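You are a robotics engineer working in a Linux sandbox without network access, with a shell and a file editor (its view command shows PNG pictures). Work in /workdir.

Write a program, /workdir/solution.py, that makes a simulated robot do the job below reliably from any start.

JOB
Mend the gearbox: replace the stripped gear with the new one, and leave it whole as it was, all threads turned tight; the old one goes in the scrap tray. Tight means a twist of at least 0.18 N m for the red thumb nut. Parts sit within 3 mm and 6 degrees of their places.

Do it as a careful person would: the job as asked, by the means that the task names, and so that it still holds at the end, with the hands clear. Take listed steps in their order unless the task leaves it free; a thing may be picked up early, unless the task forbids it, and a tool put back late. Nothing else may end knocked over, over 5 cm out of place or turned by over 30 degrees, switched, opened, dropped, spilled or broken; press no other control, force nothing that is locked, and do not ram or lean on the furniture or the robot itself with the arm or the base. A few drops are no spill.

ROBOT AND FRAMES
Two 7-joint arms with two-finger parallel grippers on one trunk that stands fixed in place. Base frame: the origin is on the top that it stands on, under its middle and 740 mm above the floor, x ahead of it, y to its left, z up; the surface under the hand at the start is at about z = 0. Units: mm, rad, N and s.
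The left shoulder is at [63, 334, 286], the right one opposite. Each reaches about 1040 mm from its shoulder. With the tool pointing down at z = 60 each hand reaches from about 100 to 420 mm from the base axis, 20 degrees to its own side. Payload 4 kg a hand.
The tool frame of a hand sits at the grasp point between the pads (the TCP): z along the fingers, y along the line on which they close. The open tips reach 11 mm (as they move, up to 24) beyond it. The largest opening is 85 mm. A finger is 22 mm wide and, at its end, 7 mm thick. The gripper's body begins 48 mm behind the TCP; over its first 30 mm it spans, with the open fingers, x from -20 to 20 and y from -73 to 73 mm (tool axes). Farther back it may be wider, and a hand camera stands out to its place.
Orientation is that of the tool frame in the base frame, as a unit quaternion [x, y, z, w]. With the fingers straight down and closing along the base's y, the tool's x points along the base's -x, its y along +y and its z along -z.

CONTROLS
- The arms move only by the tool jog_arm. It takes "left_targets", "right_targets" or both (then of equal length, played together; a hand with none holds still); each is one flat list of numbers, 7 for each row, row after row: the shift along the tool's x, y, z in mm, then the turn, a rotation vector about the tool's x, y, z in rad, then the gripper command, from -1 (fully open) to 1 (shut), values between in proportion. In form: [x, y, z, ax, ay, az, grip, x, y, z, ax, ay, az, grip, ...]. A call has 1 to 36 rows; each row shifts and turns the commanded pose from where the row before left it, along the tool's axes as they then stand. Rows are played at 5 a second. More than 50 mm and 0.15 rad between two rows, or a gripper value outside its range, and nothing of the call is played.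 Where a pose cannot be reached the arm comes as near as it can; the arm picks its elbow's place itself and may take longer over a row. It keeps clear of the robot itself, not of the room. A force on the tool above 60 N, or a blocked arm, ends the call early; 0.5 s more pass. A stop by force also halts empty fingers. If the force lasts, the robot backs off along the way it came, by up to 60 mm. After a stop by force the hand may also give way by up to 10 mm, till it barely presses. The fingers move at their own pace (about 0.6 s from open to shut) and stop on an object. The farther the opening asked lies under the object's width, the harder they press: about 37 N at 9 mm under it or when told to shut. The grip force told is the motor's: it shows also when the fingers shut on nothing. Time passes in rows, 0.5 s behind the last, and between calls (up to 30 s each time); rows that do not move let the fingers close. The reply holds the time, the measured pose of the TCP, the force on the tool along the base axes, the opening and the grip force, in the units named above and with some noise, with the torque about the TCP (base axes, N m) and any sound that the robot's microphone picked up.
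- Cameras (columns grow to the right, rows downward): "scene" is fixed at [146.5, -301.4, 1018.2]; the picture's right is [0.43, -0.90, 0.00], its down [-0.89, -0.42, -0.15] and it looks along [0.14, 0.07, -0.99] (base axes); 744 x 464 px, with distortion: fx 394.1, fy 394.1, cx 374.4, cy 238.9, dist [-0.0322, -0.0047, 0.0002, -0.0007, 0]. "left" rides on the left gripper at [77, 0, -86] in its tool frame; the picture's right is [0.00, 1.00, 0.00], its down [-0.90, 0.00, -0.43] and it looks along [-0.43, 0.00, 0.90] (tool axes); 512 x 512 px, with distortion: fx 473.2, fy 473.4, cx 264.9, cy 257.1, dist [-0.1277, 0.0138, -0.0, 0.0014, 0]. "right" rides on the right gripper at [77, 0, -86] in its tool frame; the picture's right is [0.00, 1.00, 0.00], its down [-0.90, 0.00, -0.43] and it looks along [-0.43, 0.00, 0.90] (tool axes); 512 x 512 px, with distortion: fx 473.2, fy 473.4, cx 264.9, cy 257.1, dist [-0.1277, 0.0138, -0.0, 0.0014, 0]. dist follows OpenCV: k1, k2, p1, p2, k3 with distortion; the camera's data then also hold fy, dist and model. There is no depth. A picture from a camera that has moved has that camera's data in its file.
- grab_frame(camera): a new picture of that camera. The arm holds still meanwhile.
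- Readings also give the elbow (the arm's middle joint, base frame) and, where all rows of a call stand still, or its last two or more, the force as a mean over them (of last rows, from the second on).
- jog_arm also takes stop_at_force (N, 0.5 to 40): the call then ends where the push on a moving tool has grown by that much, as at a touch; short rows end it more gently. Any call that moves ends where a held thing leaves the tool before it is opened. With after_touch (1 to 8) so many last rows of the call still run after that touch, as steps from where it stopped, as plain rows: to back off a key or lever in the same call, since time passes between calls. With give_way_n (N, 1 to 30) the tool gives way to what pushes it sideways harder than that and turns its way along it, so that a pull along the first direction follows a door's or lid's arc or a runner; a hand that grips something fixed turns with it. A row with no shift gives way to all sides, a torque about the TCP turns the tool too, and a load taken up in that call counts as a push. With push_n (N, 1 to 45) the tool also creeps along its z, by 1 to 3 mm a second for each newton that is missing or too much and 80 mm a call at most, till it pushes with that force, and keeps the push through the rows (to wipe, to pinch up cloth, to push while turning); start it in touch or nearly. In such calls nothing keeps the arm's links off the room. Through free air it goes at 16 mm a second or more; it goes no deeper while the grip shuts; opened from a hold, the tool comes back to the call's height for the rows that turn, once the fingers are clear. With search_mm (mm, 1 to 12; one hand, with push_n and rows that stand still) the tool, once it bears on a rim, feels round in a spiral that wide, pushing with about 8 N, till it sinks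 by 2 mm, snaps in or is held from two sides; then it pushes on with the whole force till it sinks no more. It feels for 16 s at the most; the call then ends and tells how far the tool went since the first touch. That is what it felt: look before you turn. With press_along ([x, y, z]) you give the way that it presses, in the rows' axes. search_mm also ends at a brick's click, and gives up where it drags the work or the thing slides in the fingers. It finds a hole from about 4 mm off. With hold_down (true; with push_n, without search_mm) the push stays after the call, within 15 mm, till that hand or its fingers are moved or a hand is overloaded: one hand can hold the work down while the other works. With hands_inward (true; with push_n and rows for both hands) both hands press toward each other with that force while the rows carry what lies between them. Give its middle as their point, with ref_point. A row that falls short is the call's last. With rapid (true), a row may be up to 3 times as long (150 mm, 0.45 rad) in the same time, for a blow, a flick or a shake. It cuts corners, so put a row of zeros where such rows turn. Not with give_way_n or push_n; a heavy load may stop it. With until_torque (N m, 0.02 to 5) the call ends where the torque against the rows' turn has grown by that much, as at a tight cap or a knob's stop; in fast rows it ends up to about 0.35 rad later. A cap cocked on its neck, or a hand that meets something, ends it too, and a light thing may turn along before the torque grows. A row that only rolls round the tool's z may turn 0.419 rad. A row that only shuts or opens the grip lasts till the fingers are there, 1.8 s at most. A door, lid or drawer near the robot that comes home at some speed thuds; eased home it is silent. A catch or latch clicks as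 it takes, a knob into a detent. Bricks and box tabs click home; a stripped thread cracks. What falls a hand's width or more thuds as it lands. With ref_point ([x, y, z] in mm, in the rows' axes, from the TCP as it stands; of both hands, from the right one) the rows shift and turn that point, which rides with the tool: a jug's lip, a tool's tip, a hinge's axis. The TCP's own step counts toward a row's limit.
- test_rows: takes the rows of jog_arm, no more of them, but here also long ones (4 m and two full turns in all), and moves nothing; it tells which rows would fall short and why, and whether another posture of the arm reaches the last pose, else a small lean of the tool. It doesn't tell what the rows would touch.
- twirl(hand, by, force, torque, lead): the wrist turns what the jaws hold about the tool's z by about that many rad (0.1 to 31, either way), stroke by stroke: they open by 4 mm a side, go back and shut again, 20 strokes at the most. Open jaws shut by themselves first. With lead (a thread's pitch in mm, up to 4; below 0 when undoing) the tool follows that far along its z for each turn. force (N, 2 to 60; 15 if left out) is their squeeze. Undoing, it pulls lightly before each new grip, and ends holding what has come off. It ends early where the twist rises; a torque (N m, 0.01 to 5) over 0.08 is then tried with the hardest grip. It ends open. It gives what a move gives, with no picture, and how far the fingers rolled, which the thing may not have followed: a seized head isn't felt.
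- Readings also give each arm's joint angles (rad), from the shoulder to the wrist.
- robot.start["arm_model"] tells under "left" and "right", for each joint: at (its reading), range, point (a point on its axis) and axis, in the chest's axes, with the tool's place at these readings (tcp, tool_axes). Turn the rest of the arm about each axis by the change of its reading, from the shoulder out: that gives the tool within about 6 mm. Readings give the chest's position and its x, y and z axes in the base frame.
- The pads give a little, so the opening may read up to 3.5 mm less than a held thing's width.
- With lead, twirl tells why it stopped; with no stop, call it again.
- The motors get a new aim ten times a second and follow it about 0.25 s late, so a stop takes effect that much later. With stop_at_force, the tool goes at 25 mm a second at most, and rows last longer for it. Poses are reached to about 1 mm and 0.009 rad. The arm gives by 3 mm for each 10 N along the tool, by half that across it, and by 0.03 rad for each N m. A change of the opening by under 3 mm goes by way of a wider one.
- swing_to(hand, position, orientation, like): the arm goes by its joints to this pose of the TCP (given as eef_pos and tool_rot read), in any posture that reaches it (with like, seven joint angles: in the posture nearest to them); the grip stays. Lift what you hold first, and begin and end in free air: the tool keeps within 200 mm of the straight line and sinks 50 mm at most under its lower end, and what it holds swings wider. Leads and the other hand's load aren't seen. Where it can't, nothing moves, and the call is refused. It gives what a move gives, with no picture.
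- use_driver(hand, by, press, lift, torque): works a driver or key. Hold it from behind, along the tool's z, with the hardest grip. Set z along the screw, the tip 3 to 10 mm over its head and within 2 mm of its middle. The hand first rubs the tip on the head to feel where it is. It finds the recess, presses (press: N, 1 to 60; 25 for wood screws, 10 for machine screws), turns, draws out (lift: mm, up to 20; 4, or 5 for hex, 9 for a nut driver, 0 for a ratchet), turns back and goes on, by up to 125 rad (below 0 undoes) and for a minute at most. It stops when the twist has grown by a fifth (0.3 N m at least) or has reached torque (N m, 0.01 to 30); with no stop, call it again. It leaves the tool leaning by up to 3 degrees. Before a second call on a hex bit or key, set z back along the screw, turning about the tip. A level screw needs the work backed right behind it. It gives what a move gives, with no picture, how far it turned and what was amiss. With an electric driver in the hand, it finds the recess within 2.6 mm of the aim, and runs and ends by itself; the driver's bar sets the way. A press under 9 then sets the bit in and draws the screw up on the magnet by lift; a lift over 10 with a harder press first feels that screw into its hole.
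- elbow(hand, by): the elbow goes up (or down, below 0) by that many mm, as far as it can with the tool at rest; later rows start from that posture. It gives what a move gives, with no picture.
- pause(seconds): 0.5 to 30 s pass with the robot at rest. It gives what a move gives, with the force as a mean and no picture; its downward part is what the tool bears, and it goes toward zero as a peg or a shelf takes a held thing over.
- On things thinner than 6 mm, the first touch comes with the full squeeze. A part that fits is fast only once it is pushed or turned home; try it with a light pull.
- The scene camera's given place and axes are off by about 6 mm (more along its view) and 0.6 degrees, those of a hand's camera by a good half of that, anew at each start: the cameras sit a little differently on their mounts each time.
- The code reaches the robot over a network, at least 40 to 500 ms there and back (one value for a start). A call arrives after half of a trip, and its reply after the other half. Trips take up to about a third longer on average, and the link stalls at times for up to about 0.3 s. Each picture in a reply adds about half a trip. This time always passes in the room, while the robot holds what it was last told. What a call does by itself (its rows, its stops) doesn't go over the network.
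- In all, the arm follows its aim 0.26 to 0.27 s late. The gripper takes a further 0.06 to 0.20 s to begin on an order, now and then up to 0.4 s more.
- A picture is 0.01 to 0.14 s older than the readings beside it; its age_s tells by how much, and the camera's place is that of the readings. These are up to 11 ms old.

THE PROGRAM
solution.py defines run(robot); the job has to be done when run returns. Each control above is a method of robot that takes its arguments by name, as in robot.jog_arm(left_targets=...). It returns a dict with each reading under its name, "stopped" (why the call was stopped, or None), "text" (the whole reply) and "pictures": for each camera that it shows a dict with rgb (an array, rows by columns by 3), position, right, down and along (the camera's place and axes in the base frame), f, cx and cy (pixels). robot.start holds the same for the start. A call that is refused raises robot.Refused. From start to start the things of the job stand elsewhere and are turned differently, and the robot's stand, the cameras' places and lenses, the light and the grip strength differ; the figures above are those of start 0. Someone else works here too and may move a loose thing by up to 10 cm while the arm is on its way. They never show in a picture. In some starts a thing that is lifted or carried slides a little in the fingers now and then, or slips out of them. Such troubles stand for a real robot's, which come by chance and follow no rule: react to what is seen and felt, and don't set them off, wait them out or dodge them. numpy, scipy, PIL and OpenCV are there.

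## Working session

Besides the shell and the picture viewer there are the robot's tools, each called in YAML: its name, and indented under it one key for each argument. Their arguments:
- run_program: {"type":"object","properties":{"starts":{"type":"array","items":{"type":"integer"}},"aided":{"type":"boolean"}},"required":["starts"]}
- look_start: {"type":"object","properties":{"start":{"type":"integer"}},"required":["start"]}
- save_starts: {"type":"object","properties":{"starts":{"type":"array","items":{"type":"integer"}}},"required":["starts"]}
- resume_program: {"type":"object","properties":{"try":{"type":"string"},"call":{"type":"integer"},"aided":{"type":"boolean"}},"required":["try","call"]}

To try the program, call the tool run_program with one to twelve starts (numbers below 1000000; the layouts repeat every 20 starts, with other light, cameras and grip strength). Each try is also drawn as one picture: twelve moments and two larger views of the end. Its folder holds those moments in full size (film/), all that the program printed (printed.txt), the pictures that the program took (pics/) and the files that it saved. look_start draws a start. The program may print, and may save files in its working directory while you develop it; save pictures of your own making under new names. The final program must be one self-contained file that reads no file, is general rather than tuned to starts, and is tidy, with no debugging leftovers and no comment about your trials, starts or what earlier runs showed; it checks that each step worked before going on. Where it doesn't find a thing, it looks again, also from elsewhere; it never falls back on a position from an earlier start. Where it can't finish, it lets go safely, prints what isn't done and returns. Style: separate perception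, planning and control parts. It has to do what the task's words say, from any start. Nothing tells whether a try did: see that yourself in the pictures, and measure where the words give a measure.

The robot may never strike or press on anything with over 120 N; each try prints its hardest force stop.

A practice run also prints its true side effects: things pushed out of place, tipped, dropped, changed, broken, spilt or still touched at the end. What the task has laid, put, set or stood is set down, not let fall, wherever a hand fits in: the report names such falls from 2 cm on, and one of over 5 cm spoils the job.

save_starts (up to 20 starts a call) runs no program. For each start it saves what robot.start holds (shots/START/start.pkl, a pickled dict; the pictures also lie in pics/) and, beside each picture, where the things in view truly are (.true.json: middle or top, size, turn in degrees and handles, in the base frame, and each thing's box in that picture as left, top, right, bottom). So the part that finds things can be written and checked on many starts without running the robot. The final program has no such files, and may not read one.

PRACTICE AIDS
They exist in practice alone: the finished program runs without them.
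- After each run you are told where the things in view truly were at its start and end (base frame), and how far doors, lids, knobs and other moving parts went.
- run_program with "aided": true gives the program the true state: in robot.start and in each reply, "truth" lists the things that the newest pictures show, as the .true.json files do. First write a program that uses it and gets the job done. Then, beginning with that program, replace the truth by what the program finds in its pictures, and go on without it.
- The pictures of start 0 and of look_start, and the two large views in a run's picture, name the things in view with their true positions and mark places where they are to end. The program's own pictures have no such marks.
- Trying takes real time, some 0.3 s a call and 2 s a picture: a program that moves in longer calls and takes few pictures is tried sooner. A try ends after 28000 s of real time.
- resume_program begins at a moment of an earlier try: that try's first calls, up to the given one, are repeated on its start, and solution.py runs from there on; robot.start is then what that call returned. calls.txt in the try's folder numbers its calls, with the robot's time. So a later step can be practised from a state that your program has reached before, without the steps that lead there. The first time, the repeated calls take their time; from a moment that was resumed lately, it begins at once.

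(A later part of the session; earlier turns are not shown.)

```bash
cd /workdir; cat src/20_planning.py
```

```text
# ======================================================================================================
# Planning
# ======================================================================================================

LEANS = (0.0, 0.12, -0.12, 0.24, -0.24, 0.35, -0.35)
MOST_ROLL = 2.6         # of the hand from the middle of its wrist's range
LEAST_BEND = 0.12       # a wrist that comes nearer to being straight throws the elbow aside
TRAVEL_FLOOR = 48.0     # loose things that stand where they are not expected are lower than this
LOW = 165.0             # a hand at this height carries any part over the gearbox
HIGH = 340.0            # a hand at this height is over everything on the table
SHELF = (185.0, 540.0)  # how far the shelf reaches out from the wall, and the height that stays under it
STEEPEST = (-0.9, 1.05)     # the leans between which a fallen part can be turned over
BERTH = 11.0            # that a travelling hand keeps from everything
LEAST_ROOM = 22.0       # round a part that is set down
THINNEST = 7.0          # fingers that shut farther than this hold nothing
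JAW_PLAY = 12.0         # the fingers come down round a part with so much to spare


class Arm:
    """What an arm can reach, judged by the distance from its shoulder to its wrist."""

    def __init__(self, model, chest):
        points = np.array(model["point"]) + chest
        self.upper, self.fore = np.linalg.norm(points[[3, 5]] - points[[1, 3]], axis=1)
        self.shoulder = np.array([*points[0, :2], points[1, 2]])
        self.tool = np.linalg.norm(points[5] - chest - model["tcp"])
        self.nearest, self.farthest = sorted(np.abs(self.upper + self.fore * np.exp(1j * np.array(model["range"][3]))))
        self.most_bend = model["range"][5][1]
        self.roll_sign = -np.sign(np.array(model["axis"][6]) @ np.array(model["tool_axes"][2]))

    def azimuth(self, point):
        return bearing(np.asarray(point[:2]) - self.shoulder[:2])

    def unwound(self, point, heading, joints=None):
        """The heading, give or take whole turns, that the wrist has with these joint angles, or else
        the one nearest to the middle of its range."""
        middle = self.azimuth(point) + (0 if joints is None else self.roll_sign * joints[6])
        return middle + wrap(heading - middle)

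    def polar(self, azimuth, radius, z, roll=0.0, lean=0.0):
        return np.array([*(self.shoulder[:2] + radius * direction(azimuth)), z, azimuth + roll, lean])

    def as_polar(self, stance):
        azimuth = self.azimuth(stance)
        return np.array([azimuth, np.linalg.norm(stance[:2] - self.shoulder[:2]), stance[2], stance[3] - azimuth, stance[4]])

    def forearm(self, stance):
        """The frame at the wrist whose x runs along the forearm, when the elbow is at its highest."""
        wrist = carried(tool_frame(stance), (0, 0, -self.tool))
        offset = wrist - self.shoulder
        distance = np.linalg.norm(offset)
        cosine = (distance ** 2 + self.fore ** 2 - self.upper ** 2) / (2 * distance * self.fore)
        return tool_frame((*wrist, bearing(offset), np.arcsin(offset[2] / distance) - np.arccos(np.clip(cosine, -1, 1))))

    def margin(self, stance):
        """How far the wrist is from the limits of its reach and of its bend; below 0 beyond them."""
        forearm = self.forearm(stance)
        offset = forearm[:3, 3] - self.shoulder
        distance = np.linalg.norm(offset)
        along, sideways, inward = tool_frame(stance)[:3, 2] @ forearm[:3, :3]
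        bend = min(self.most_bend - np.arccos(min(along, 1)), 5 * (np.hypot(max(inward, 0), sideways) - LEAST_BEND))
        return min(distance - self.nearest, self.farthest - distance, np.hypot(*offset[:2]) - 130, 200 * bend)

    def swivel(self, stance, elbow):
        """By how much the elbow is turned aside from its highest place."""
        along = self.forearm(stance)[:3, 3] - self.shoulder
        aside = np.cross(UP, along)
        above = np.cross(along, aside) / np.linalg.norm(along)
        return np.arctan2((elbow - self.shoulder) @ aside, (elbow - self.shoulder) @ above)

    def links(self, stance, elbow=None):
        """The arm as spheres (x, y, z, radius). The elbow, at its highest unless given, has room to sway."""
        forearm = self.forearm(stance)
        elbow = carried(forearm, (-self.fore, 0, 0)) if elbow is None else elbow
        joints = np.column_stack([[self.shoulder, elbow, forearm[:3, 3], stance[:3]], (46, 85, 58, 58)])
        camera = [*carried(tool_frame(stance), HAND_CAMERA), 50]
        return np.vstack([*np.linspace(joints[:-1], joints[1:], 7)[1:], camera])[1:]


class Bench:
    """The table and all that is known to stand on it."""

    FAR = 40.0      # clearances are not told apart beyond this

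    def __init__(self, arms):
        self.map = TableMap()
        self.box = self.tray = None
        self.parts, self.strays = [], []
        self.pillars = [Solid(upright(*foot), HIGH, 56) for foot in [(0, 0)] + [arm.shoulder[:2] for arm in arms]]

    def set_box(self, box):
        """Notes where the gearbox stands, with all its parts in it but the new gear."""
        self.box = box
        seats = [(NUT, (*stud, NUT_SEAT)) for stud in STUDS] + list(SEATS.items())
        self.parts = [Part(kind, box @ upright(*seat), box @ upright(*seat)) for kind, seat in seats]
        self.part(NEW_GEAR).pose, self.part(NEW_GEAR).place = None, "lost"
        self.map.leave_out(Solid(box, 0, half=(106, 82)), 24)

    def set_tray(self, tray):
        self.tray = tray
        self.map.leave_out(Solid(tray, 0, half=(TRAY[0] / 2, TRAY[1] / 2)), 24)

    def part(self, kind):
        return next(part for part in self.parts if part.kind is kind)

    def in_tray(self, part):
        middle = carried(np.linalg.inv(self.tray), part.kind.middle(part.pose))
        return (np.abs(middle) < (TRAY[0] / 2 - 24, TRAY[1] / 2 - 24, TRAY[2])).all()

    def is_vacant(self, point, without):
        """Whether no other part is known to be at a point."""
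        return all(solid.distance(point) > 0 for part in self.parts if part is not without and part.pose is not None
                   for solid in part.kind.solids(part.pose))

    def solids(self, without=None):
        solids = self.pillars + self.strays
        solids += [] if self.box is None else housing_solids(self.box)
        solids += [] if self.tray is None else tray_solids(self.tray)
        for part in self.parts:
            if part is not without and part.place == "lost" and part.pose is not None:
                solids += [Solid(self.box, STUD_TOP + part.kind.height, half=(105, 50))]     # it may be perched there
            elif part is not without and part.place not in ("hand", "lost"):
                solids += part.kind.solids(part.pose)
        return solids

    def to_furniture(self, points):
        """How far points are from the wall and from the shelf on it."""
        wall = self.map.to_wall(points)
        return np.minimum(wall, np.hypot(np.maximum(wall - SHELF[0], 0), np.maximum(SHELF[1] - points[..., 2], 0)))

    def clearance(self, frames, spheres, without=None, floor=-np.inf):
        """For each frame, how near spheres that ride with it come to anything."""
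        frames = np.asarray(frames)
        points = np.einsum("fij,sj->fsi", frames[:, :3, :3], spheres[:, :3]) + frames[:, None, :3, 3]
        radii = np.broadcast_to(spheres[:, 3], points.shape[:2])
        gaps = np.min([self.map.distance(points), points[..., 2] - floor, self.to_furniture(points)], axis=0) - radii
        for solid in self.solids(without):
            reach = radii + self.FAR
            near = points[..., 2] - reach < solid.pose[2, 3] + solid.top
            near &= np.abs(points[..., :2] - solid.pose[:2, 3]).max(axis=-1) < reach + solid.radius + np.hypot(*solid.half)
            gaps[near] = np.minimum(gaps[near], solid.distance(points[near]) - radii[near])
        return np.minimum(gaps.min(axis=1), self.FAR)

    def room_around(self, points, without=None):
        """How far points of the table are from the nearest thing."""
        solids = self.solids(without) + ([] if self.tray is None else [Solid(self.tray, 0, 20, (45, 35))])
        return np.min([self.map.room_around(points, 0)] + [solid.flat_distance(points) for solid in solids], axis=0)


@dataclass
class Option:
    """A stance to work at, how far the hand must be able to rise from it, and what speaks against it."""
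    stance: np.ndarray
    rise: float
    cost: float = 0.0
    width: float = None         # of a fallen part between the fingers
    turn_to: float = None       # the lean at which that is to be set down

    @property
    def hover(self):
        return raised(self.stance, self.rise)


def rated(bench, arm, options, opening, part=None, least=1.0):
    """The options that the arm reaches and that leave the hand room beside all but the part, the best first."""
    options = [option for option in options if abs(arm.as_polar(option.stance)[3]) <= MOST_ROLL
               and min(arm.margin(option.stance), arm.margin(raised(option.hover, 20))) > 6]
    if not options:
        return []
    gaps = bench.clearance([tool_frame(option.stance) for option in options], hand_spheres(opening), part)
    for option, gap in zip(options, gaps):
        missed = sum((np.abs(option.stance - miss) < (15, 15, 15, 0.3, 0.4)).all() for miss in part.misses) if part else 0
        cramped = max(0.0, 25 - min(arm.margin(option.stance), arm.margin(option.hover)))
        option.cost += (12 / (max(gap, 0) + 2) + 12 * max(-gap, 0) + 6 * abs(option.stance[4]) + cramped / 20
                        + 0.15 * arm.as_polar(option.stance)[3] ** 2 + 15 * missed)
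    return sorted((option for option, gap in zip(options, gaps) if gap >= least), key=lambda option: option.cost)


def nearest(options, former):
    """Of options that were worked out anew, the one whose heading is nearest to that of a former one."""
    if not options:
        raise Retry("the hand has no room there")
    return min(options, key=lambda option: abs(option.stance[3] - former.stance[3]))


def grip_stance(kind, pose, heading, lean):
    """The stance that holds an upright part by the ends of the fingers."""
    tips = kind.grip_height + 11 * abs(np.sin(lean))
    pad = min(kind.height - tips, 14) / 2
    return stance_with((0, 0, finger_reach(kind.grip_width) - pad), carried(pose, (0, 0, tips + pad)), heading, lean)


def rise_from(kind, pose):
    """How far a part is lifted from where it stands before it travels."""
    return (STUD_TOP + 14 if pose[2, 3] > 15 else TRAVEL_FLOOR + 14) - pose[2, 3] + (8 if kind in (NUT, COVER) else 0)


def grip_headings(kind, pose):
    """The pads lie on two teeth each of a pinion, and along the cover's short or long sides."""
    if kind.pinion:
        return yaw_of(pose) + (np.arange(PINION_TEETH) + 0.5) * TURN / PINION_TEETH
    if kind is COVER:
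        return yaw_of(pose) + np.array([1, 3]) * TURN / 4
    return yaw_of(pose) + np.arange(16) * TURN / 16


def grips(bench, arm, part, pose, leans=LEANS):
    """The ways to hold the part when it stands at this pose."""
    kind = part.kind
    options = [Option(grip_stance(kind, pose, arm.unwound(pose[:3, 3], heading), lean), rise_from(kind, pose))
               for lean in leans for heading in grip_headings(kind, pose)]
    return rated(bench, arm, options, kind.grip_width + JAW_PLAY, part)


def lowest_at(lean, points):
    """The height, from the TCP, of the lowest of points that ride with a hand at this lean."""
    return carried(tool_frame((0, 0, 0, 0, lean)), points)[:, 2].min()


def righting(kind, lean, tilt):
    """The lean at which to set down a fallen part, held at this lean and tilted by so much towards the
    heading, and a cost: upright if that can be reached, else on its side, else only in a better place."""
    best = np.clip(lean + tilt, *STEEPEST)
    left = abs(lean + tilt - best)
    if left < (1.2 if kind.teeth else STANDING):
        return best, 8 * left
    if abs(tilt) > 1.9 and left < np.pi / 2:
        return lean + tilt - np.copysign(np.pi / 2, tilt), 12
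    return lean, 24


def side_grips(bench, arm, part, play, least):
    """The ways to hold a fallen part by its widest tier. Where the fingers close across its axis, leaning
    the hand turns it towards upright; any other grip only serves to take it to a better place.
    The fingers come down with this play, and with the least room."""
    kind, pose = part.kind, part.pose
    middle, body = carried(pose, (0, 0, np.mean(max(kind.tiers)[1:]))), carried(pose, kind.rims(12))
    found = []
    for heading in arm.unwound(middle, bearing(pose[:2, 2]) + np.arange(12) * TURN / 12):
        closing = direction(heading + TURN / 4)
        width = 2 * np.abs((body - middle)[:, :2] @ closing).max()
        fingers, options = np.vstack(finger_bodies(width, 0)), []
        tilt = np.arctan2(pose[:2, 2] @ direction(heading), pose[2, 2])
        tilts = [tilt, tilt - np.copysign(np.pi if kind.reversible else TURN, tilt)]
        for lean, across in product(np.arange(STEEPEST[0], STEEPEST[1] + 0.01, 0.15), (-8, -4, 0, 4, 8)):
            turn_to, cost = min((righting(kind, lean, tilt) for tilt in tilts), key=lambda way: way[1])
            if abs(pose[:2, 2] @ closing) > STANDING:
                turn_to, cost = lean, 28
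            ways = []
            for depth in (3, 5, 7, 10):
                stance = stance_with((across, 0, finger_reach(width) - depth), middle, heading, lean)
                held = carried(np.linalg.inv(tool_frame(stance)), body)
                drop = max(lowest_at(turn_to, held) - lowest_at(turn_to, fingers), 0)
                if stance[2] + lowest_at(lean, fingers) > 1.5 and drop < 12:
                    ways.append(Option(stance, 75, cost + drop / 2 + abs(across) / 6 + abs(depth - 7) / 6, width, turn_to))
            options += sorted(ways, key=lambda option: option.cost)[:1]
        found += rated(bench, arm, options, width + play, part, least)[:8]
    return sorted(found, key=lambda option: option.cost)


def stance_holding(arm, hold, pose):
    """The stance that brings a held part to an upright pose."""
    heading = yaw_of(pose) - yaw_of(tool_frame((0, 0, 0, 0, hold.lean)) @ hold.pose)
    return stance_with(hold.pose[:3, 3], pose[:3, 3], arm.unwound(pose[:3, 3], heading), hold.lean)


def meshed_seat(bench, part):
    """A part's seat; a gear's is turned so that its wheel meshes with the pinion that drives it.
    A gear's yaw is that of a tooth of its pinion and of a gap in its wheel."""
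    driver = {GREEN_GEAR: NEW_GEAR, ORANGE_GEAR: GREEN_GEAR}.get(part.kind)
    if driver is None:
        return part.seat
    turned = wrap(yaw_of(bench.part(driver).pose) - yaw_of(bench.box), TURN / PINION_TEETH)
    return part.seat @ upright(0, 0, 0, -turned * PINION_TEETH / part.kind.teeth)


def placings(bench, arm, hold):
    """The ways to put a held part on its seat."""
    kind, seat = hold.part.kind, meshed_seat(bench, hold.part)
    count = 1 if kind is COVER else kind.teeth or 16
    options = [Option(stance_holding(arm, hold, seat @ upright(0, 0, 0, i * TURN / count)), rise_from(kind, seat))
               for i in range(count)]
    return rated(bench, arm, options, hold.width + JAW_PLAY, hold.part)


def jiggle(arm, hold, pose):
    """Stances that move a held part in small circles about a pose, and rock it."""
    rock = 0.14 if hold.part.kind.teeth else 0.012
    return [stance_holding(arm, hold, pose @ upright(*0.9 * np.sin(np.pi * share) * direction(4 * TURN * share), 0,
                                                     rock * np.sin(1.5 * TURN * share)))
            for share in np.arange(1, 33) / 32]


def settings(bench, arm, hold, lean, spot):
    """The ways to bring a held part down on a spot (x, y, z) with the hand at this lean."""
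    kind = hold.part.kind
    lowest = lowest_at(lean, np.vstack([carried(hold.pose, kind.rims(12)), *finger_bodies(hold.width, 0)]))
    options = []
    for roll in np.arange(-5, 6) * 0.5:
        stance = stance_with(kind.middle(hold.pose), spot, arm.azimuth(spot) + roll, lean)
        top_outward = (tool_frame(stance) @ hold.pose)[:2, 2] @ direction(arm.azimuth(spot))
        options.append(Option(at_height(stance, spot[2] - lowest), rise_from(kind, rigid(spot)), 4 * max(top_outward, 0)))
    return rated(bench, arm, options, hold.width + JAW_PLAY, hold.part)


def free_spots(bench, arms, part):
    """Points of the table with room for the part, those that are roomy and handy for the arms first."""
    spots = bench.map.cells[::3, ::3].reshape(-1, 2)
    room = bench.room_around(spots, part) - (PLATE[1] / 2 if part.kind is COVER else part.kind.radius)
    cost = (np.linalg.norm(spots - bench.box[:2, 3], axis=1) + 3 * np.maximum(0, 65 - room) + 6 * np.maximum(0, 45 - room)
            + 2 * np.maximum(0, 150 - bench.map.room_around(spots, 100))
            + 3 * np.maximum(0, arms[0].shoulder[0] + 110 - spots[:, 0])
            + 2 * np.maximum(0, SHELF[0] + 60 - bench.map.to_wall(spots)))
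    usable = room > LEAST_ROOM
    for arm in arms:
        radius = np.linalg.norm(spots - arm.shoulder[:2], axis=1)
        cost += 2 * np.maximum(0, np.abs(radius - 460) - 130) + 6 * np.maximum(0, np.abs(radius - 460) - 200)
        usable &= radius < arm.farthest
    return [np.append(spots[i], 0) for i in np.argsort(cost) if usable[i]]


def parkings(bench, arms, hold, lean, accept=None):
    """Ways for the first of the arms to set a held part down on free table, at one spot after another."""
    rim, given = carried(hold.pose, hold.part.kind.spheres()[:, :3]), []
    for least, spot in product((30, 14), free_spots(bench, arms, hold.part)[:400]):
        if any(np.linalg.norm(spot - other) < 60 for other in given):
            continue
        options = settings(bench, arms[0], hold, lean, spot)
        if options and hold.part.kind is COVER:
            rims = np.array([carried(tool_frame(option.stance), rim) for option in options])
            options = [option for option, gaps in zip(options, bench.room_around(rims, hold.part)) if gaps.min() > least]
        if options and (accept is None or accept(rigid(spot))):
            given.append(spot)
            yield from options[:2]


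def sweep(arm, *stances):
    """Close stances on the way that swings the arm round its shoulder from each stance to the next."""
    way = []
    for start, end in zip(stances, stances[1:]):
        first, last = arm.as_polar(start), arm.as_polar(end)
        length = np.hypot(np.linalg.norm((last - first)[1:3]), (last[0] - first[0]) * max(first[1], last[1]))
        count = int(max(length / 40, (abs(end[3] - start[3]) + abs(end[4] - start[4])) / 0.13)) + 1
        way += [arm.polar(*(first + (last - first) * (i + 1) / count)) for i in range(count)]
    return way


class Router:
    """Finds ways through the air for a hand and its load, past the things on the bench and the other arm."""

    def __init__(self, bench, arm, spheres, other_links):
        self.bench, self.arm, self.spheres, self.other_links = bench, arm, spheres, other_links

    def room(self, stances, **options):
        return self.bench.clearance([tool_frame(stance) for stance in stances], self.spheres, **options)

    def elbow_room(self, stances):
        """For each stance, how near the arm comes to the other arm or to the furniture."""
        links, other = np.array([self.arm.links(stance) for stance in stances]), self.other_links
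        apart = (np.linalg.norm(links[:, :, None, :3] - other[:, :3], axis=-1) - other[:, 3]).min(axis=2)
        return (np.minimum(apart, self.bench.to_furniture(links[..., :3])) - links[..., 3]).min(axis=1)

    def easing(self, stance):
        """The stance, and those that take a steep lean out of the hand on the spot as far as it has room."""
        way = [stance] + between(stance, [*stance[:4], np.clip(stance[4], min(LEANS), max(LEANS))], 1, 0.13)
        free = (self.room(way[1:]) > 2) & [self.arm.margin(step) > 2 for step in way[1:]] & (abs(stance[4]) > 0.4)
        return way[:1 + np.cumprod(free).sum()]

    def routes(self, start, goal, ceiling, roundabout):
        """Routes from start to goal, the lowest first; roundabout ones too if so told. Each is a way up and
        a way across and down. They keep a berth from everything, except near an end that has no such room."""
        arm, berth = self.arm, BERTH if roundabout else 2 * BERTH
        out, back = self.easing(start), self.easing(goal)
        elbow_room = self.elbow_room(out + back)
        least_elbow_room, least_margin = min(0, elbow_room[:len(out)].min() - 5), min(2, arm.margin(start) - 2)
        lowest = min(start[2], goal[2])
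        for z in np.arange(lowest, max(start[2], goal[2], ceiling) + 25, 25) if elbow_room.min() > least_elbow_room else ():
            first, last = (at_height(end, max(end[2], z)) for end in (out[-1], back[-1]))
            if z > lowest and min(arm.margin(first), arm.margin(last)) < least_margin:
                continue
            ends = self.room([raised(end, by) for end in (first, last) for by in (0, 30, 60)])
            least = np.clip(ends.reshape(2, 3).max(axis=1) - 2, 2, berth)
            if (ends[::3] <= least).any():
                continue
            for stops in chain([[]], detours(arm, first, last) if roundabout else []):
                way = sweep(arm, first, *stops, last)
                growth = 2 * np.arange(len(way))
                need = np.minimum(least[0] + growth, least[1] + growth[::-1]).clip(max=berth)
                if (all(arm.margin(stance) > least_margin for stance in way)
                        and (self.room(way, floor=TRAVEL_FLOOR) > need).all()
                        and self.elbow_room(way).min() > least_elbow_room):
                    yield out[1:] + [first], [first, *way, last, *back[::-1]]
                    break


def detours(arm, first, last):
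    """Lists of stops on the way from one stance to another."""
    ends = np.array([arm.as_polar(first), arm.as_polar(last)])
    ends[:, 2] = ends[:, 2].max()
    middle = ends.mean(axis=0)
    for radius in sorted(range(260, 700, 60), key=lambda radius: abs(radius - middle[1])):
        yield [arm.polar(middle[0], radius, *middle[2:])]
        yield [arm.polar(end[0], radius, *end[2:]) for end in ends]
    for azimuth, radius in product((middle[0], *ends[:, 0]), (450, 340, 560)):
        yield [arm.polar(azimuth, radius, *end[2:]) for end in ends]
    for aside, azimuth in product((0.3, -0.3, 0.6, -0.6), ends[:, 0]):
        yield [arm.polar(azimuth + aside, *end[1:]) for end in ends]


def viewpoints(bench, arm, target, distance, rolls):
    """For each roll, a stance from which the camera looks down at the target, if the arm has one."""
    stances = []
    for roll in rolls:
        options = [Option(stance_with(HAND_CAMERA + (distance + more) * np.array([-0.33, 0, 0.944]), target,
                                      arm.azimuth(target) + roll, lean), 0, more / 30)
                   for lean in (0.0, 0.2, -0.2, 0.35, -0.35) for more in (0, 40, 80)]
        stances += [option.stance for option in rated(bench, arm, options, OPEN, least=2 * BERTH)[:1]]
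    return stances


def lookouts(bench, arm):
    """Points spread over the arm's own side of the table that it can look at from high up."""
    points = np.array([arm.polar(azimuth, radius, 0)[:3] for radius, step in ((300, 0.8), (540, -0.45), (780, 0.32))
                       for azimuth in np.arange(-1.9, 1.91, abs(step))[::int(np.sign(step))]])
    bare = bench.map.cells[bench.map.height == 0]
    points = points[points[:, 1] * np.sign(arm.shoulder[1]) > -100]
    return [point for point in points if (np.linalg.norm(bare - point[:2], axis=1) < 100).any()]


def resting_stances(bench, arm, present, other, busy):
    """Stances high up that keep an arm away from the other as that works at the busy points, the best first."""
    stances = np.array([arm.polar(azimuth, radius, HIGH) for azimuth in np.arange(-20, 21) * 0.1
                        for radius in (300, 380, 460)])
    stances = stances[bench.map.to_wall(stances) > SHELF[0] + 70]
    shares = np.linspace(0, 1, 6)[:, None, None]
    own, others = (who.shoulder[:2] + shares * (np.asarray(ends)[:, :2] - who.shoulder[:2])
                   for who, ends in ((arm, stances), (other, busy)))
    gaps = np.linalg.norm(own[:, :, None] - others.reshape(-1, 2), axis=-1).min(axis=2)
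    cost = np.maximum(0, 420 - gaps).sum(axis=0) + 0.2 * np.linalg.norm(stances[:, :3] - present[:3], axis=1)
    return stances[np.argsort(cost)]


def nut_stance(nut, heading, lean, turned=0.0):
    """The stance that holds a nut on its stud when it is undone by this angle."""
    height = NUT_SEAT + np.clip(turned, 0, THREAD + TURN) / TURN * PITCH
    return grip_stance(NUT, upright(*nut.seat[:2, 3], height), heading, lean)


def arc(start, end, lean):
    """Headings from start to end, start left out, a row apart; a leaning hand turns more slowly."""
    return np.linspace(start, end, int(abs(end - start) / (0.4 if lean == 0 else 0.135)) + 2)[1:]


def turning_span(bench, arm, nut, lean):
    """The widest span of headings through which a hand at this lean can turn a nut."""
    headings = arm.azimuth(nut.seat[:3, 3]) + np.linspace(-2.2, 2.2, 23)
    stances = [nut_stance(nut, heading, lean) for heading in headings]
    free = bench.clearance([tool_frame(stance) for stance in stances], hand_spheres(NUT.grip_width + JAW_PLAY), nut) > 2
    free &= [min(arm.margin(stance), arm.margin(raised(stance, 50))) > 6 for stance in stances]
    runs = [(first, last) for first, last in combinations(range(len(headings)), 2) if free[first:last + 1].all()]
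    return headings[list(max(runs, key=lambda run: run[1] - run[0], default=(11, 11)))]


def nut_lean(bench, arm, nut):
    """The lean with which a nut is best turned."""
    return max(LEANS, key=lambda lean: np.ptp(turning_span(bench, arm, nut, lean)) * (1.6 if lean == 0 else 1 - abs(lean)))


def tray_spots(tray):
    return carried(tray, [(x, y, TRAY_FLOOR) for x, y in ((0, 0), (18, 0), (-18, 0), (0, 10), (0, -10))])


def leans_for(bench, arm, part, pose):
    """The leans with which an arm can hold the part at a pose."""
    return {option.stance[4] for option in grips(bench, arm, part, pose)}


def leans_at_goal(bench, arm, part, goal):
    if goal == "tray":
        return set().union(*(leans_for(bench, arm, part, rigid(spot)) for spot in tray_spots(bench.tray)[:3]))
    if goal == "seat":
        return {nut_lean(bench, arm, part)} if part.kind is NUT else leans_for(bench, arm, part, part.seat)
    return set(LEANS)
```

```bash
cd /workdir; sed -n 1,330p src/40_job.py
```

```text
class Mover:
    """Takes the hands about the bench. The first hand is the one that works on the gearbox."""

    def __init__(self, robot):
        self.hands = [Hand(robot, side) for side in ("left", "right")]
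        self.bench = Bench([hand.arm for hand in self.hands])

    def ways(self, hand, options, spheres):
        """Options with a route to each. It is worth going round about to keep a load low, or for the best option."""
        other = self.other(hand)
        router = Router(self.bench, hand.arm, spheres, other.arm.links(other.stance, other.elbow))
        rounds = [(LOW, 6, True)] * (hand.hold is not None) + list(product([HIGH], (1, 30), (False, True)))
        for (ceiling, count, roundabout), some in zip(rounds, tee(options, len(rounds))):
            for option in islice(some, count):
                for route in islice(router.routes(hand.stance, option.hover, ceiling, roundabout), 2):
                    yield option, route

    def try_to_go(self, hand, options, opening=OPEN):
        """Takes the hand over the first of the options that the robot confirms. Gives that one, or None."""
        opening = None if hand.hold else opening
        hand.lift_elbow()
        for option, (up, across) in self.ways(hand, options, hand.spheres(opening)):
            if hand.can_follow(up + across[1:] + [option.stance]):
                if hand.travel(up, across, opening):
                    return option
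                stopped = hand.stopped
                hand.lift_elbow()
                if stopped:
                    raise Retry(f"the {hand.side} arm was stopped on its way: {stopped}")
                break
        return None

    def go(self, hand, options, opening=OPEN):
        option = self.try_to_go(hand, options, opening)
        if option is None:
            self.make_way(hand, self.bench.box[:3, 3])
            self.rest(hand, self.bench.box[:3, 3])
            raise Retry(f"the {hand.side} hand found no way")
        return option

    def other(self, hand):
        return self.hands[hand is self.hands[0]]

    def rest(self, hand, *busy):
        """Takes a hand high up, out of the way of the other as that works at the busy points."""
        other = self.other(hand)
        stances = resting_stances(self.bench, hand.arm, hand.stance, other.arm, [other.stance[:3], *busy])
        if len(stances) and np.linalg.norm(stances[0][:3] - hand.stance[:3]) > 50:
            with suppress(Retry) if hand.hold is None else nullcontext():
                self.try_to_go(hand, (Option(stance, 0) for stance in stances))

    def make_way(self, hand, *points):
        self.rest(self.other(hand), *points)


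# ======================================================================================================
# The job
# ======================================================================================================

class Scout:
    """Takes the cameras round to find things."""

    ROLLS = (-2.2, -1.1, 0.0, 1.1, 2.2)

    def __init__(self, robot, mover):
        self.robot, self.mover = robot, mover
        self.hands, self.bench = mover.hands, mover.bench
        self.scene_camera = Camera()
        self.surveying = True

    def noted(self, view):
        """Maps a view of the survey. Later ones are left out: from ever more sides they'd cut under what leans."""
        if self.surveying:
            self.bench.map.carve(view)
        return view

    def scene(self):
        return self.noted(View(self.robot.grab_frame(camera="scene")["pictures"]["scene"], self.scene_camera))

    def panorama(self, hand):
        """Rolls the hand round, high over the table, and looks every way."""
        azimuth, radius, _, roll, _ = hand.arm.as_polar(hand.stance)
        radius, views = np.clip(radius, 330, 420), []
        for turned in np.copysign(1, roll) * np.linspace(2.5, -2.5, 6):
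            hand.move(hand.arm.polar(azimuth, radius, HIGH, turned))
            views.append(self.noted(hand.look()))
        hand.move(hand.arm.polar(azimuth, radius, HIGH))
        hand.lift_elbow()
        return views

    def views_of(self, hand, target, distance, rolls):
        """Looks at a point from as many of the rolls as the arm can reach."""
        for roll in rolls:
            for stance in viewpoints(self.bench, hand.arm, target, distance, [roll]):
                self.mover.make_way(hand, target)
                if self.mover.try_to_go(hand, [Option(stance, 0)]):
                    yield self.noted(hand.look())

    def close_views(self, point):
        """Views of a point from several sides, from as close as the hands can come."""
        views = []
        for distance, hand in product((170, 300), self.hands):
            views += self.views_of(hand, point, distance, self.ROLLS if len(views) < 3 else ())
        return views

    def roam(self, *points):
        """Views from high up: round the points first, then of all the table that a camera can see."""
        for point in points:
            yield from islice((view for hand in self.hands for view in self.views_of(hand, point, 330, (0, -2, 2))), 3)
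        for hand in self.hands:
            for point in lookouts(self.bench, hand.arm):
                yield from islice(self.views_of(hand, point, 380, (0, 2.3, -2.3)), 1)
            yield self.scene()

    def look_for(self, what, finder, views, *points):
        """What the finder makes of the views, with more views taken till it finds something."""
        more = self.roam(*points)
        while (found := finder(views)) is None:
            views.append(next(more, None))
            if views[-1] is None:
                raise Stuck(f"the {what} was not found")
        return found

    def survey(self):
        bench, hands = self.bench, self.hands
        views = [self.scene()] + self.panorama(hands[0]) + self.panorama(hands[1])
        bench.set_box(self.look_for("gearbox", find_gearbox, views))
        tops = carried(bench.box, NUT_TOPS)
        hands.sort(key=lambda hand: np.abs(np.linalg.norm(tops[:, :2] - hand.arm.shoulder[:2], axis=1) - 500).max())
        self.mover.make_way(hands[0], tops[2])
        views.append(self.scene())
        box = self.measure_gearbox(hands[0], views)
        if box is None:
            raise Retry("the gearbox could not be measured")
        bench.set_box(box)
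        self.measure_gearbox(hands[1], views)
        bench.set_tray(self.look_for("scrap tray", find_tray, views))
        self.find_new_gear(views)
        self.surveying = False

    def measure_gearbox(self, hand, views):
        """Looks at the nuts from many sides, which tells how the camera sits and where the gearbox is."""
        box, first = self.bench.box, hand is self.hands[0]
        close = list(self.views_of(hand, carried(box, (0, 0, 80)), 270, self.ROLLS))
        for turn, top in enumerate(carried(box, NUT_TOPS) if first else ()):
            close += self.views_of(hand, top, 160, (1.9, 0.6, -0.6, -1.9)[::(-1) ** turn])
        views += close
        own = [view for view in views if view.camera is hand.camera]
        box = calibrate(hand.camera, close if first else own, box, box_is_exact=not first)
        for view in own:
            self.noted(view)
        return box

    def clues(self, part, views):
        """The points at which the views may show the part, each once; those amid other things come last."""
        solids, given, doubtful = self.bench.solids(part), [], []

        def fresh(points):
            for point in points:
                if all(np.linalg.norm(point - other) > 20 for other in given):
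                    given.append(point)
                    yield point

        def support(point):
            return np.sum(np.linalg.norm(np.array(doubtful) - point, axis=1) < 25)

        for view in views:
            seen = sightings(view, part.kind, solids)
            doubtful += [point for point, _ in seen]
            yield from fresh(point for point, bare in seen if bare > 0.55 or part.kind.colour in VIVID)
        yield from islice(fresh(sorted(doubtful, key=support, reverse=True)), 4)

    def find_new_gear(self, views):
        gear = self.bench.part(NEW_GEAR)
        sharpest = sorted(views, key=lambda view: (not view.camera.calibrated, view.eye[2]))
        for point in self.clues(gear, chain(sharpest, self.roam())):
            pose = locate(self.close_views(point), NEW_GEAR, point, self.bench.solids(gear))
            if pose is not None and stands_on_table(pose):
                gear.pose, gear.place = pose, "table"
                self.bench.map.leave_out(Solid(pose, 0, NEW_GEAR.radius), 20)
                return
        raise Stuck("the new gear was not found")

    def guesses(self, part):
        """Poses at which a lost part seems to be: on its shaft or in the tray if it was near, else wherever it
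        shows. Last comes its seat, where the fingers can tell what the camera can't."""
        kind, solids, last = part.kind, self.bench.solids(part), part.pose[:3, 3] * (1, 1, 0)
        if np.linalg.norm(last[:2] - part.seat[:2, 3]) < 120:
            yield find_on_axis(self.close_views(kind.middle(part.seat)), part, solids)
        if kind is OLD_GEAR and np.linalg.norm(last - self.bench.tray[:3, 3]) < 200:
            yield find_in_tray(self.close_views(self.bench.tray[:3, 3]), self.bench.tray)
        for point in self.clues(part, self.roam(last, self.bench.box[:3, 3])):
            yield locate(self.close_views(point), kind, point, solids)
        yield part.seat

    def find(self, part):
        for pose in self.guesses(part):
            if (pose is not None and self.bench.is_vacant(part.kind.middle(pose), part)
                    and all(np.linalg.norm(pose[:3, 3] - point) > 8 for point in part.not_at)):
                part.pose, part.place = pose, "table" if stands_on_table(pose) else "astray"
                if part.kind is OLD_GEAR and self.bench.in_tray(part):
                    part.place = "tray"
                return
        part.not_at.clear()
        part.setbacks += 2
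        raise Retry(f"the {part.name} was not found")

    def sight(self, hand, part, reach):
        """Measures a standing part anew; one that should be on the table or in the tray must show."""
        pose = recognise(hand.look(), part.kind, part.pose, reach, self.bench.solids(part))
        if pose is not None:
            part.pose = pose
        elif part.place in ("table", "tray"):
            part.place = "lost"
            raise Retry(f"the {part.name} is not where it was")

    def find_tray_again(self):
        self.bench.set_tray(self.look_for("scrap tray", find_tray, [], self.bench.tray[:3, 3]))


class Handler:
    """Picks parts up, sets them down and puts them in."""

    def __init__(self, mover, scout):
        self.mover, self.scout, self.bench = mover, scout, mover.bench

    def pick_up(self, hand, part, leans):
        """Grasps a standing part, with a look from high over it and one from close by, and lifts it."""
        kind = part.kind
        option = self.mover.go(hand, grips(self.bench, hand.arm, part, part.pose, leans), kind.grip_width + JAW_PLAY)
        for reach in (14, 4) if part.place == "table" else (3,):
            self.scout.sight(hand, part, reach)
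            option = nearest(grips(self.bench, hand.arm, part, part.pose, [option.stance[4]]), option)
            hand.move(at_height(option.stance, hand.stance[2]), raised(option.stance, kind.height + 15))
        on_table = part.place == "table"
        self.close_on(hand, part, option, kind.height - kind.grip_height + 6)
        seen = self.see_hold(hand) if on_table else None
        if seen is not None:
            hand.hold.pose, hand.hold.seen = seen, True
        self.lift(hand, option.hover)

    @staticmethod
    def close_on(hand, part, option, above):
        """Comes down round the part and shuts the fingers. A fallen part may turn between them as they do."""
        width = option.width or part.kind.grip_width
        least = THINNEST if option.width else 0.9 * width - 1.5
        hand.align(raised(option.stance, above))
        opening, arrived = hand.opening, hand.feel_to(option.stance, 5)
        if arrived:
            hand.set_opening(0)
        if not arrived or not least < hand.width < width + 2.5:
            if part.place == "astray":
                part.misses.append(option.stance)
                part.not_at += [part.pose[:3, 3]] * (arrived or len(part.misses) % 2 == 0)
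            part.place = "seat" if part.place == "seat" else "lost"
            hand.set_opening(opening)
            hand.move(option.hover)
            raise Retry(f"the fingers did not get hold of the {part.name}")
        hand.hold = Hold(part, np.linalg.inv(hand.pose) @ part.pose, width, option.stance[4])
        hand.hold.pose[1, 3] = 0
        part.place, part.not_at, part.misses = "hand", [], []

    @staticmethod
    def lift(hand, stance):
        if not hand.feel_to(stance, 14):
            raise Retry(f"the {hand.hold.part.name} did not come up: {hand.stopped}")

    @staticmethod
    def see_hold(hand):
        """The load's pose in the tool frame as the camera shows it, or None."""
        view, kind = hand.look(), hand.hold.part.kind
        pose = measure(view, kind, hand.load_pose, 4, least=0.45 if kind is COVER else 0.62)
        return None if pose is None else np.linalg.inv(hand.pose) @ pose

    def check_hold(self, hand):
        """Makes sure that the load has not slid in the fingers."""
        hold, seen = hand.hold, self.see_hold(hand)
        slid = seen is None
        if seen is not None:
            change, hold.pose = np.linalg.inv(hold.pose) @ seen, seen
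            slid = np.linalg.norm(change[:3, 3]) > 1.2 or (hold.part.kind is COVER and abs(yaw_of(change)) > 0.035)
        if slid and hold.seen and hold.part.setbacks < 3:
            raise Retry(f"the {hold.part.name} slid in the fingers")

    @staticmethod
    def let_go(hand, place, rise_to):
        hold, pose = hand.hold, hand.hold.part.kind.right_way_up(hand.load_pose)
        part, hand.hold = hold.part, None
        floors = {"table": 0, "tray": TRAY_FLOOR, "seat": part.seat[2, 3]}
        if place in floors and tilt_of(pose) < STANDING:
            part.pose, part.place = upright(*pose[:2, 3], floors[place], yaw_of(pose)), place
        else:
            part.pose, part.place = pose, "lost"
        hand.set_opening(hold.width + JAW_PLAY)
        hand.move(raised(hand.stance, 10), at_height(hand.stance, max(rise_to, hand.stance[2] + 10)))

    def set_down(self, hand, option, place):
        """Lowers the load from over its spot till it touches, lets go, and sees that it stands there."""
        part = hand.hold.part
        hand.move(raised(option.stance, 45 if place == "tray" else 35))
        if hand.feel_to(raised(option.stance, 5), 4):
            hand.feel_to(raised(option.stance, -7), 2.5, step=0.7)
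        if hand.stance[2] > option.stance[2] + 11 and not hand.hold.balked:
            hand.hold.balked = True
            if place == "table":
                self.bench.strays.append(Solid(upright(*hand.load_pose[:2, 3]), TRAVEL_FLOOR, part.kind.radius))
            hand.move(option.hover)
            raise Retry(f"something is in the way of the {part.name}")
        self.let_go(hand, place, option.hover[2])
        if part.place != "lost":
            self.scout.sight(hand, part, 8)

    def park(self, hand, lean, arms=(), accept=None):
        """Sets the load down on free table that is handy for this and any further arms."""
        options = parkings(self.bench, [hand.arm, *arms], hand.hold, lean, accept)
        self.set_down(hand, self.mover.go(hand, options), "table")

    def go_to_tray(self, hand):
        self.mover.make_way(hand, self.bench.tray[:3, 3])
        return self.mover.go(hand, (option for spot in tray_spots(self.bench.tray) for option in
                                    settings(self.bench, hand.arm, hand.hold, hand.hold.lean, spot)[:4]))

    def scrap(self, hand):
        """Lays the load in the tray; before and after, it sees that the tray is still there."""
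        part, option = hand.hold.part, self.go_to_tray(hand)
        if not shows_tray(hand.look(), self.bench.tray):
            self.scout.find_tray_again()
            option = self.go_to_tray(hand)
```

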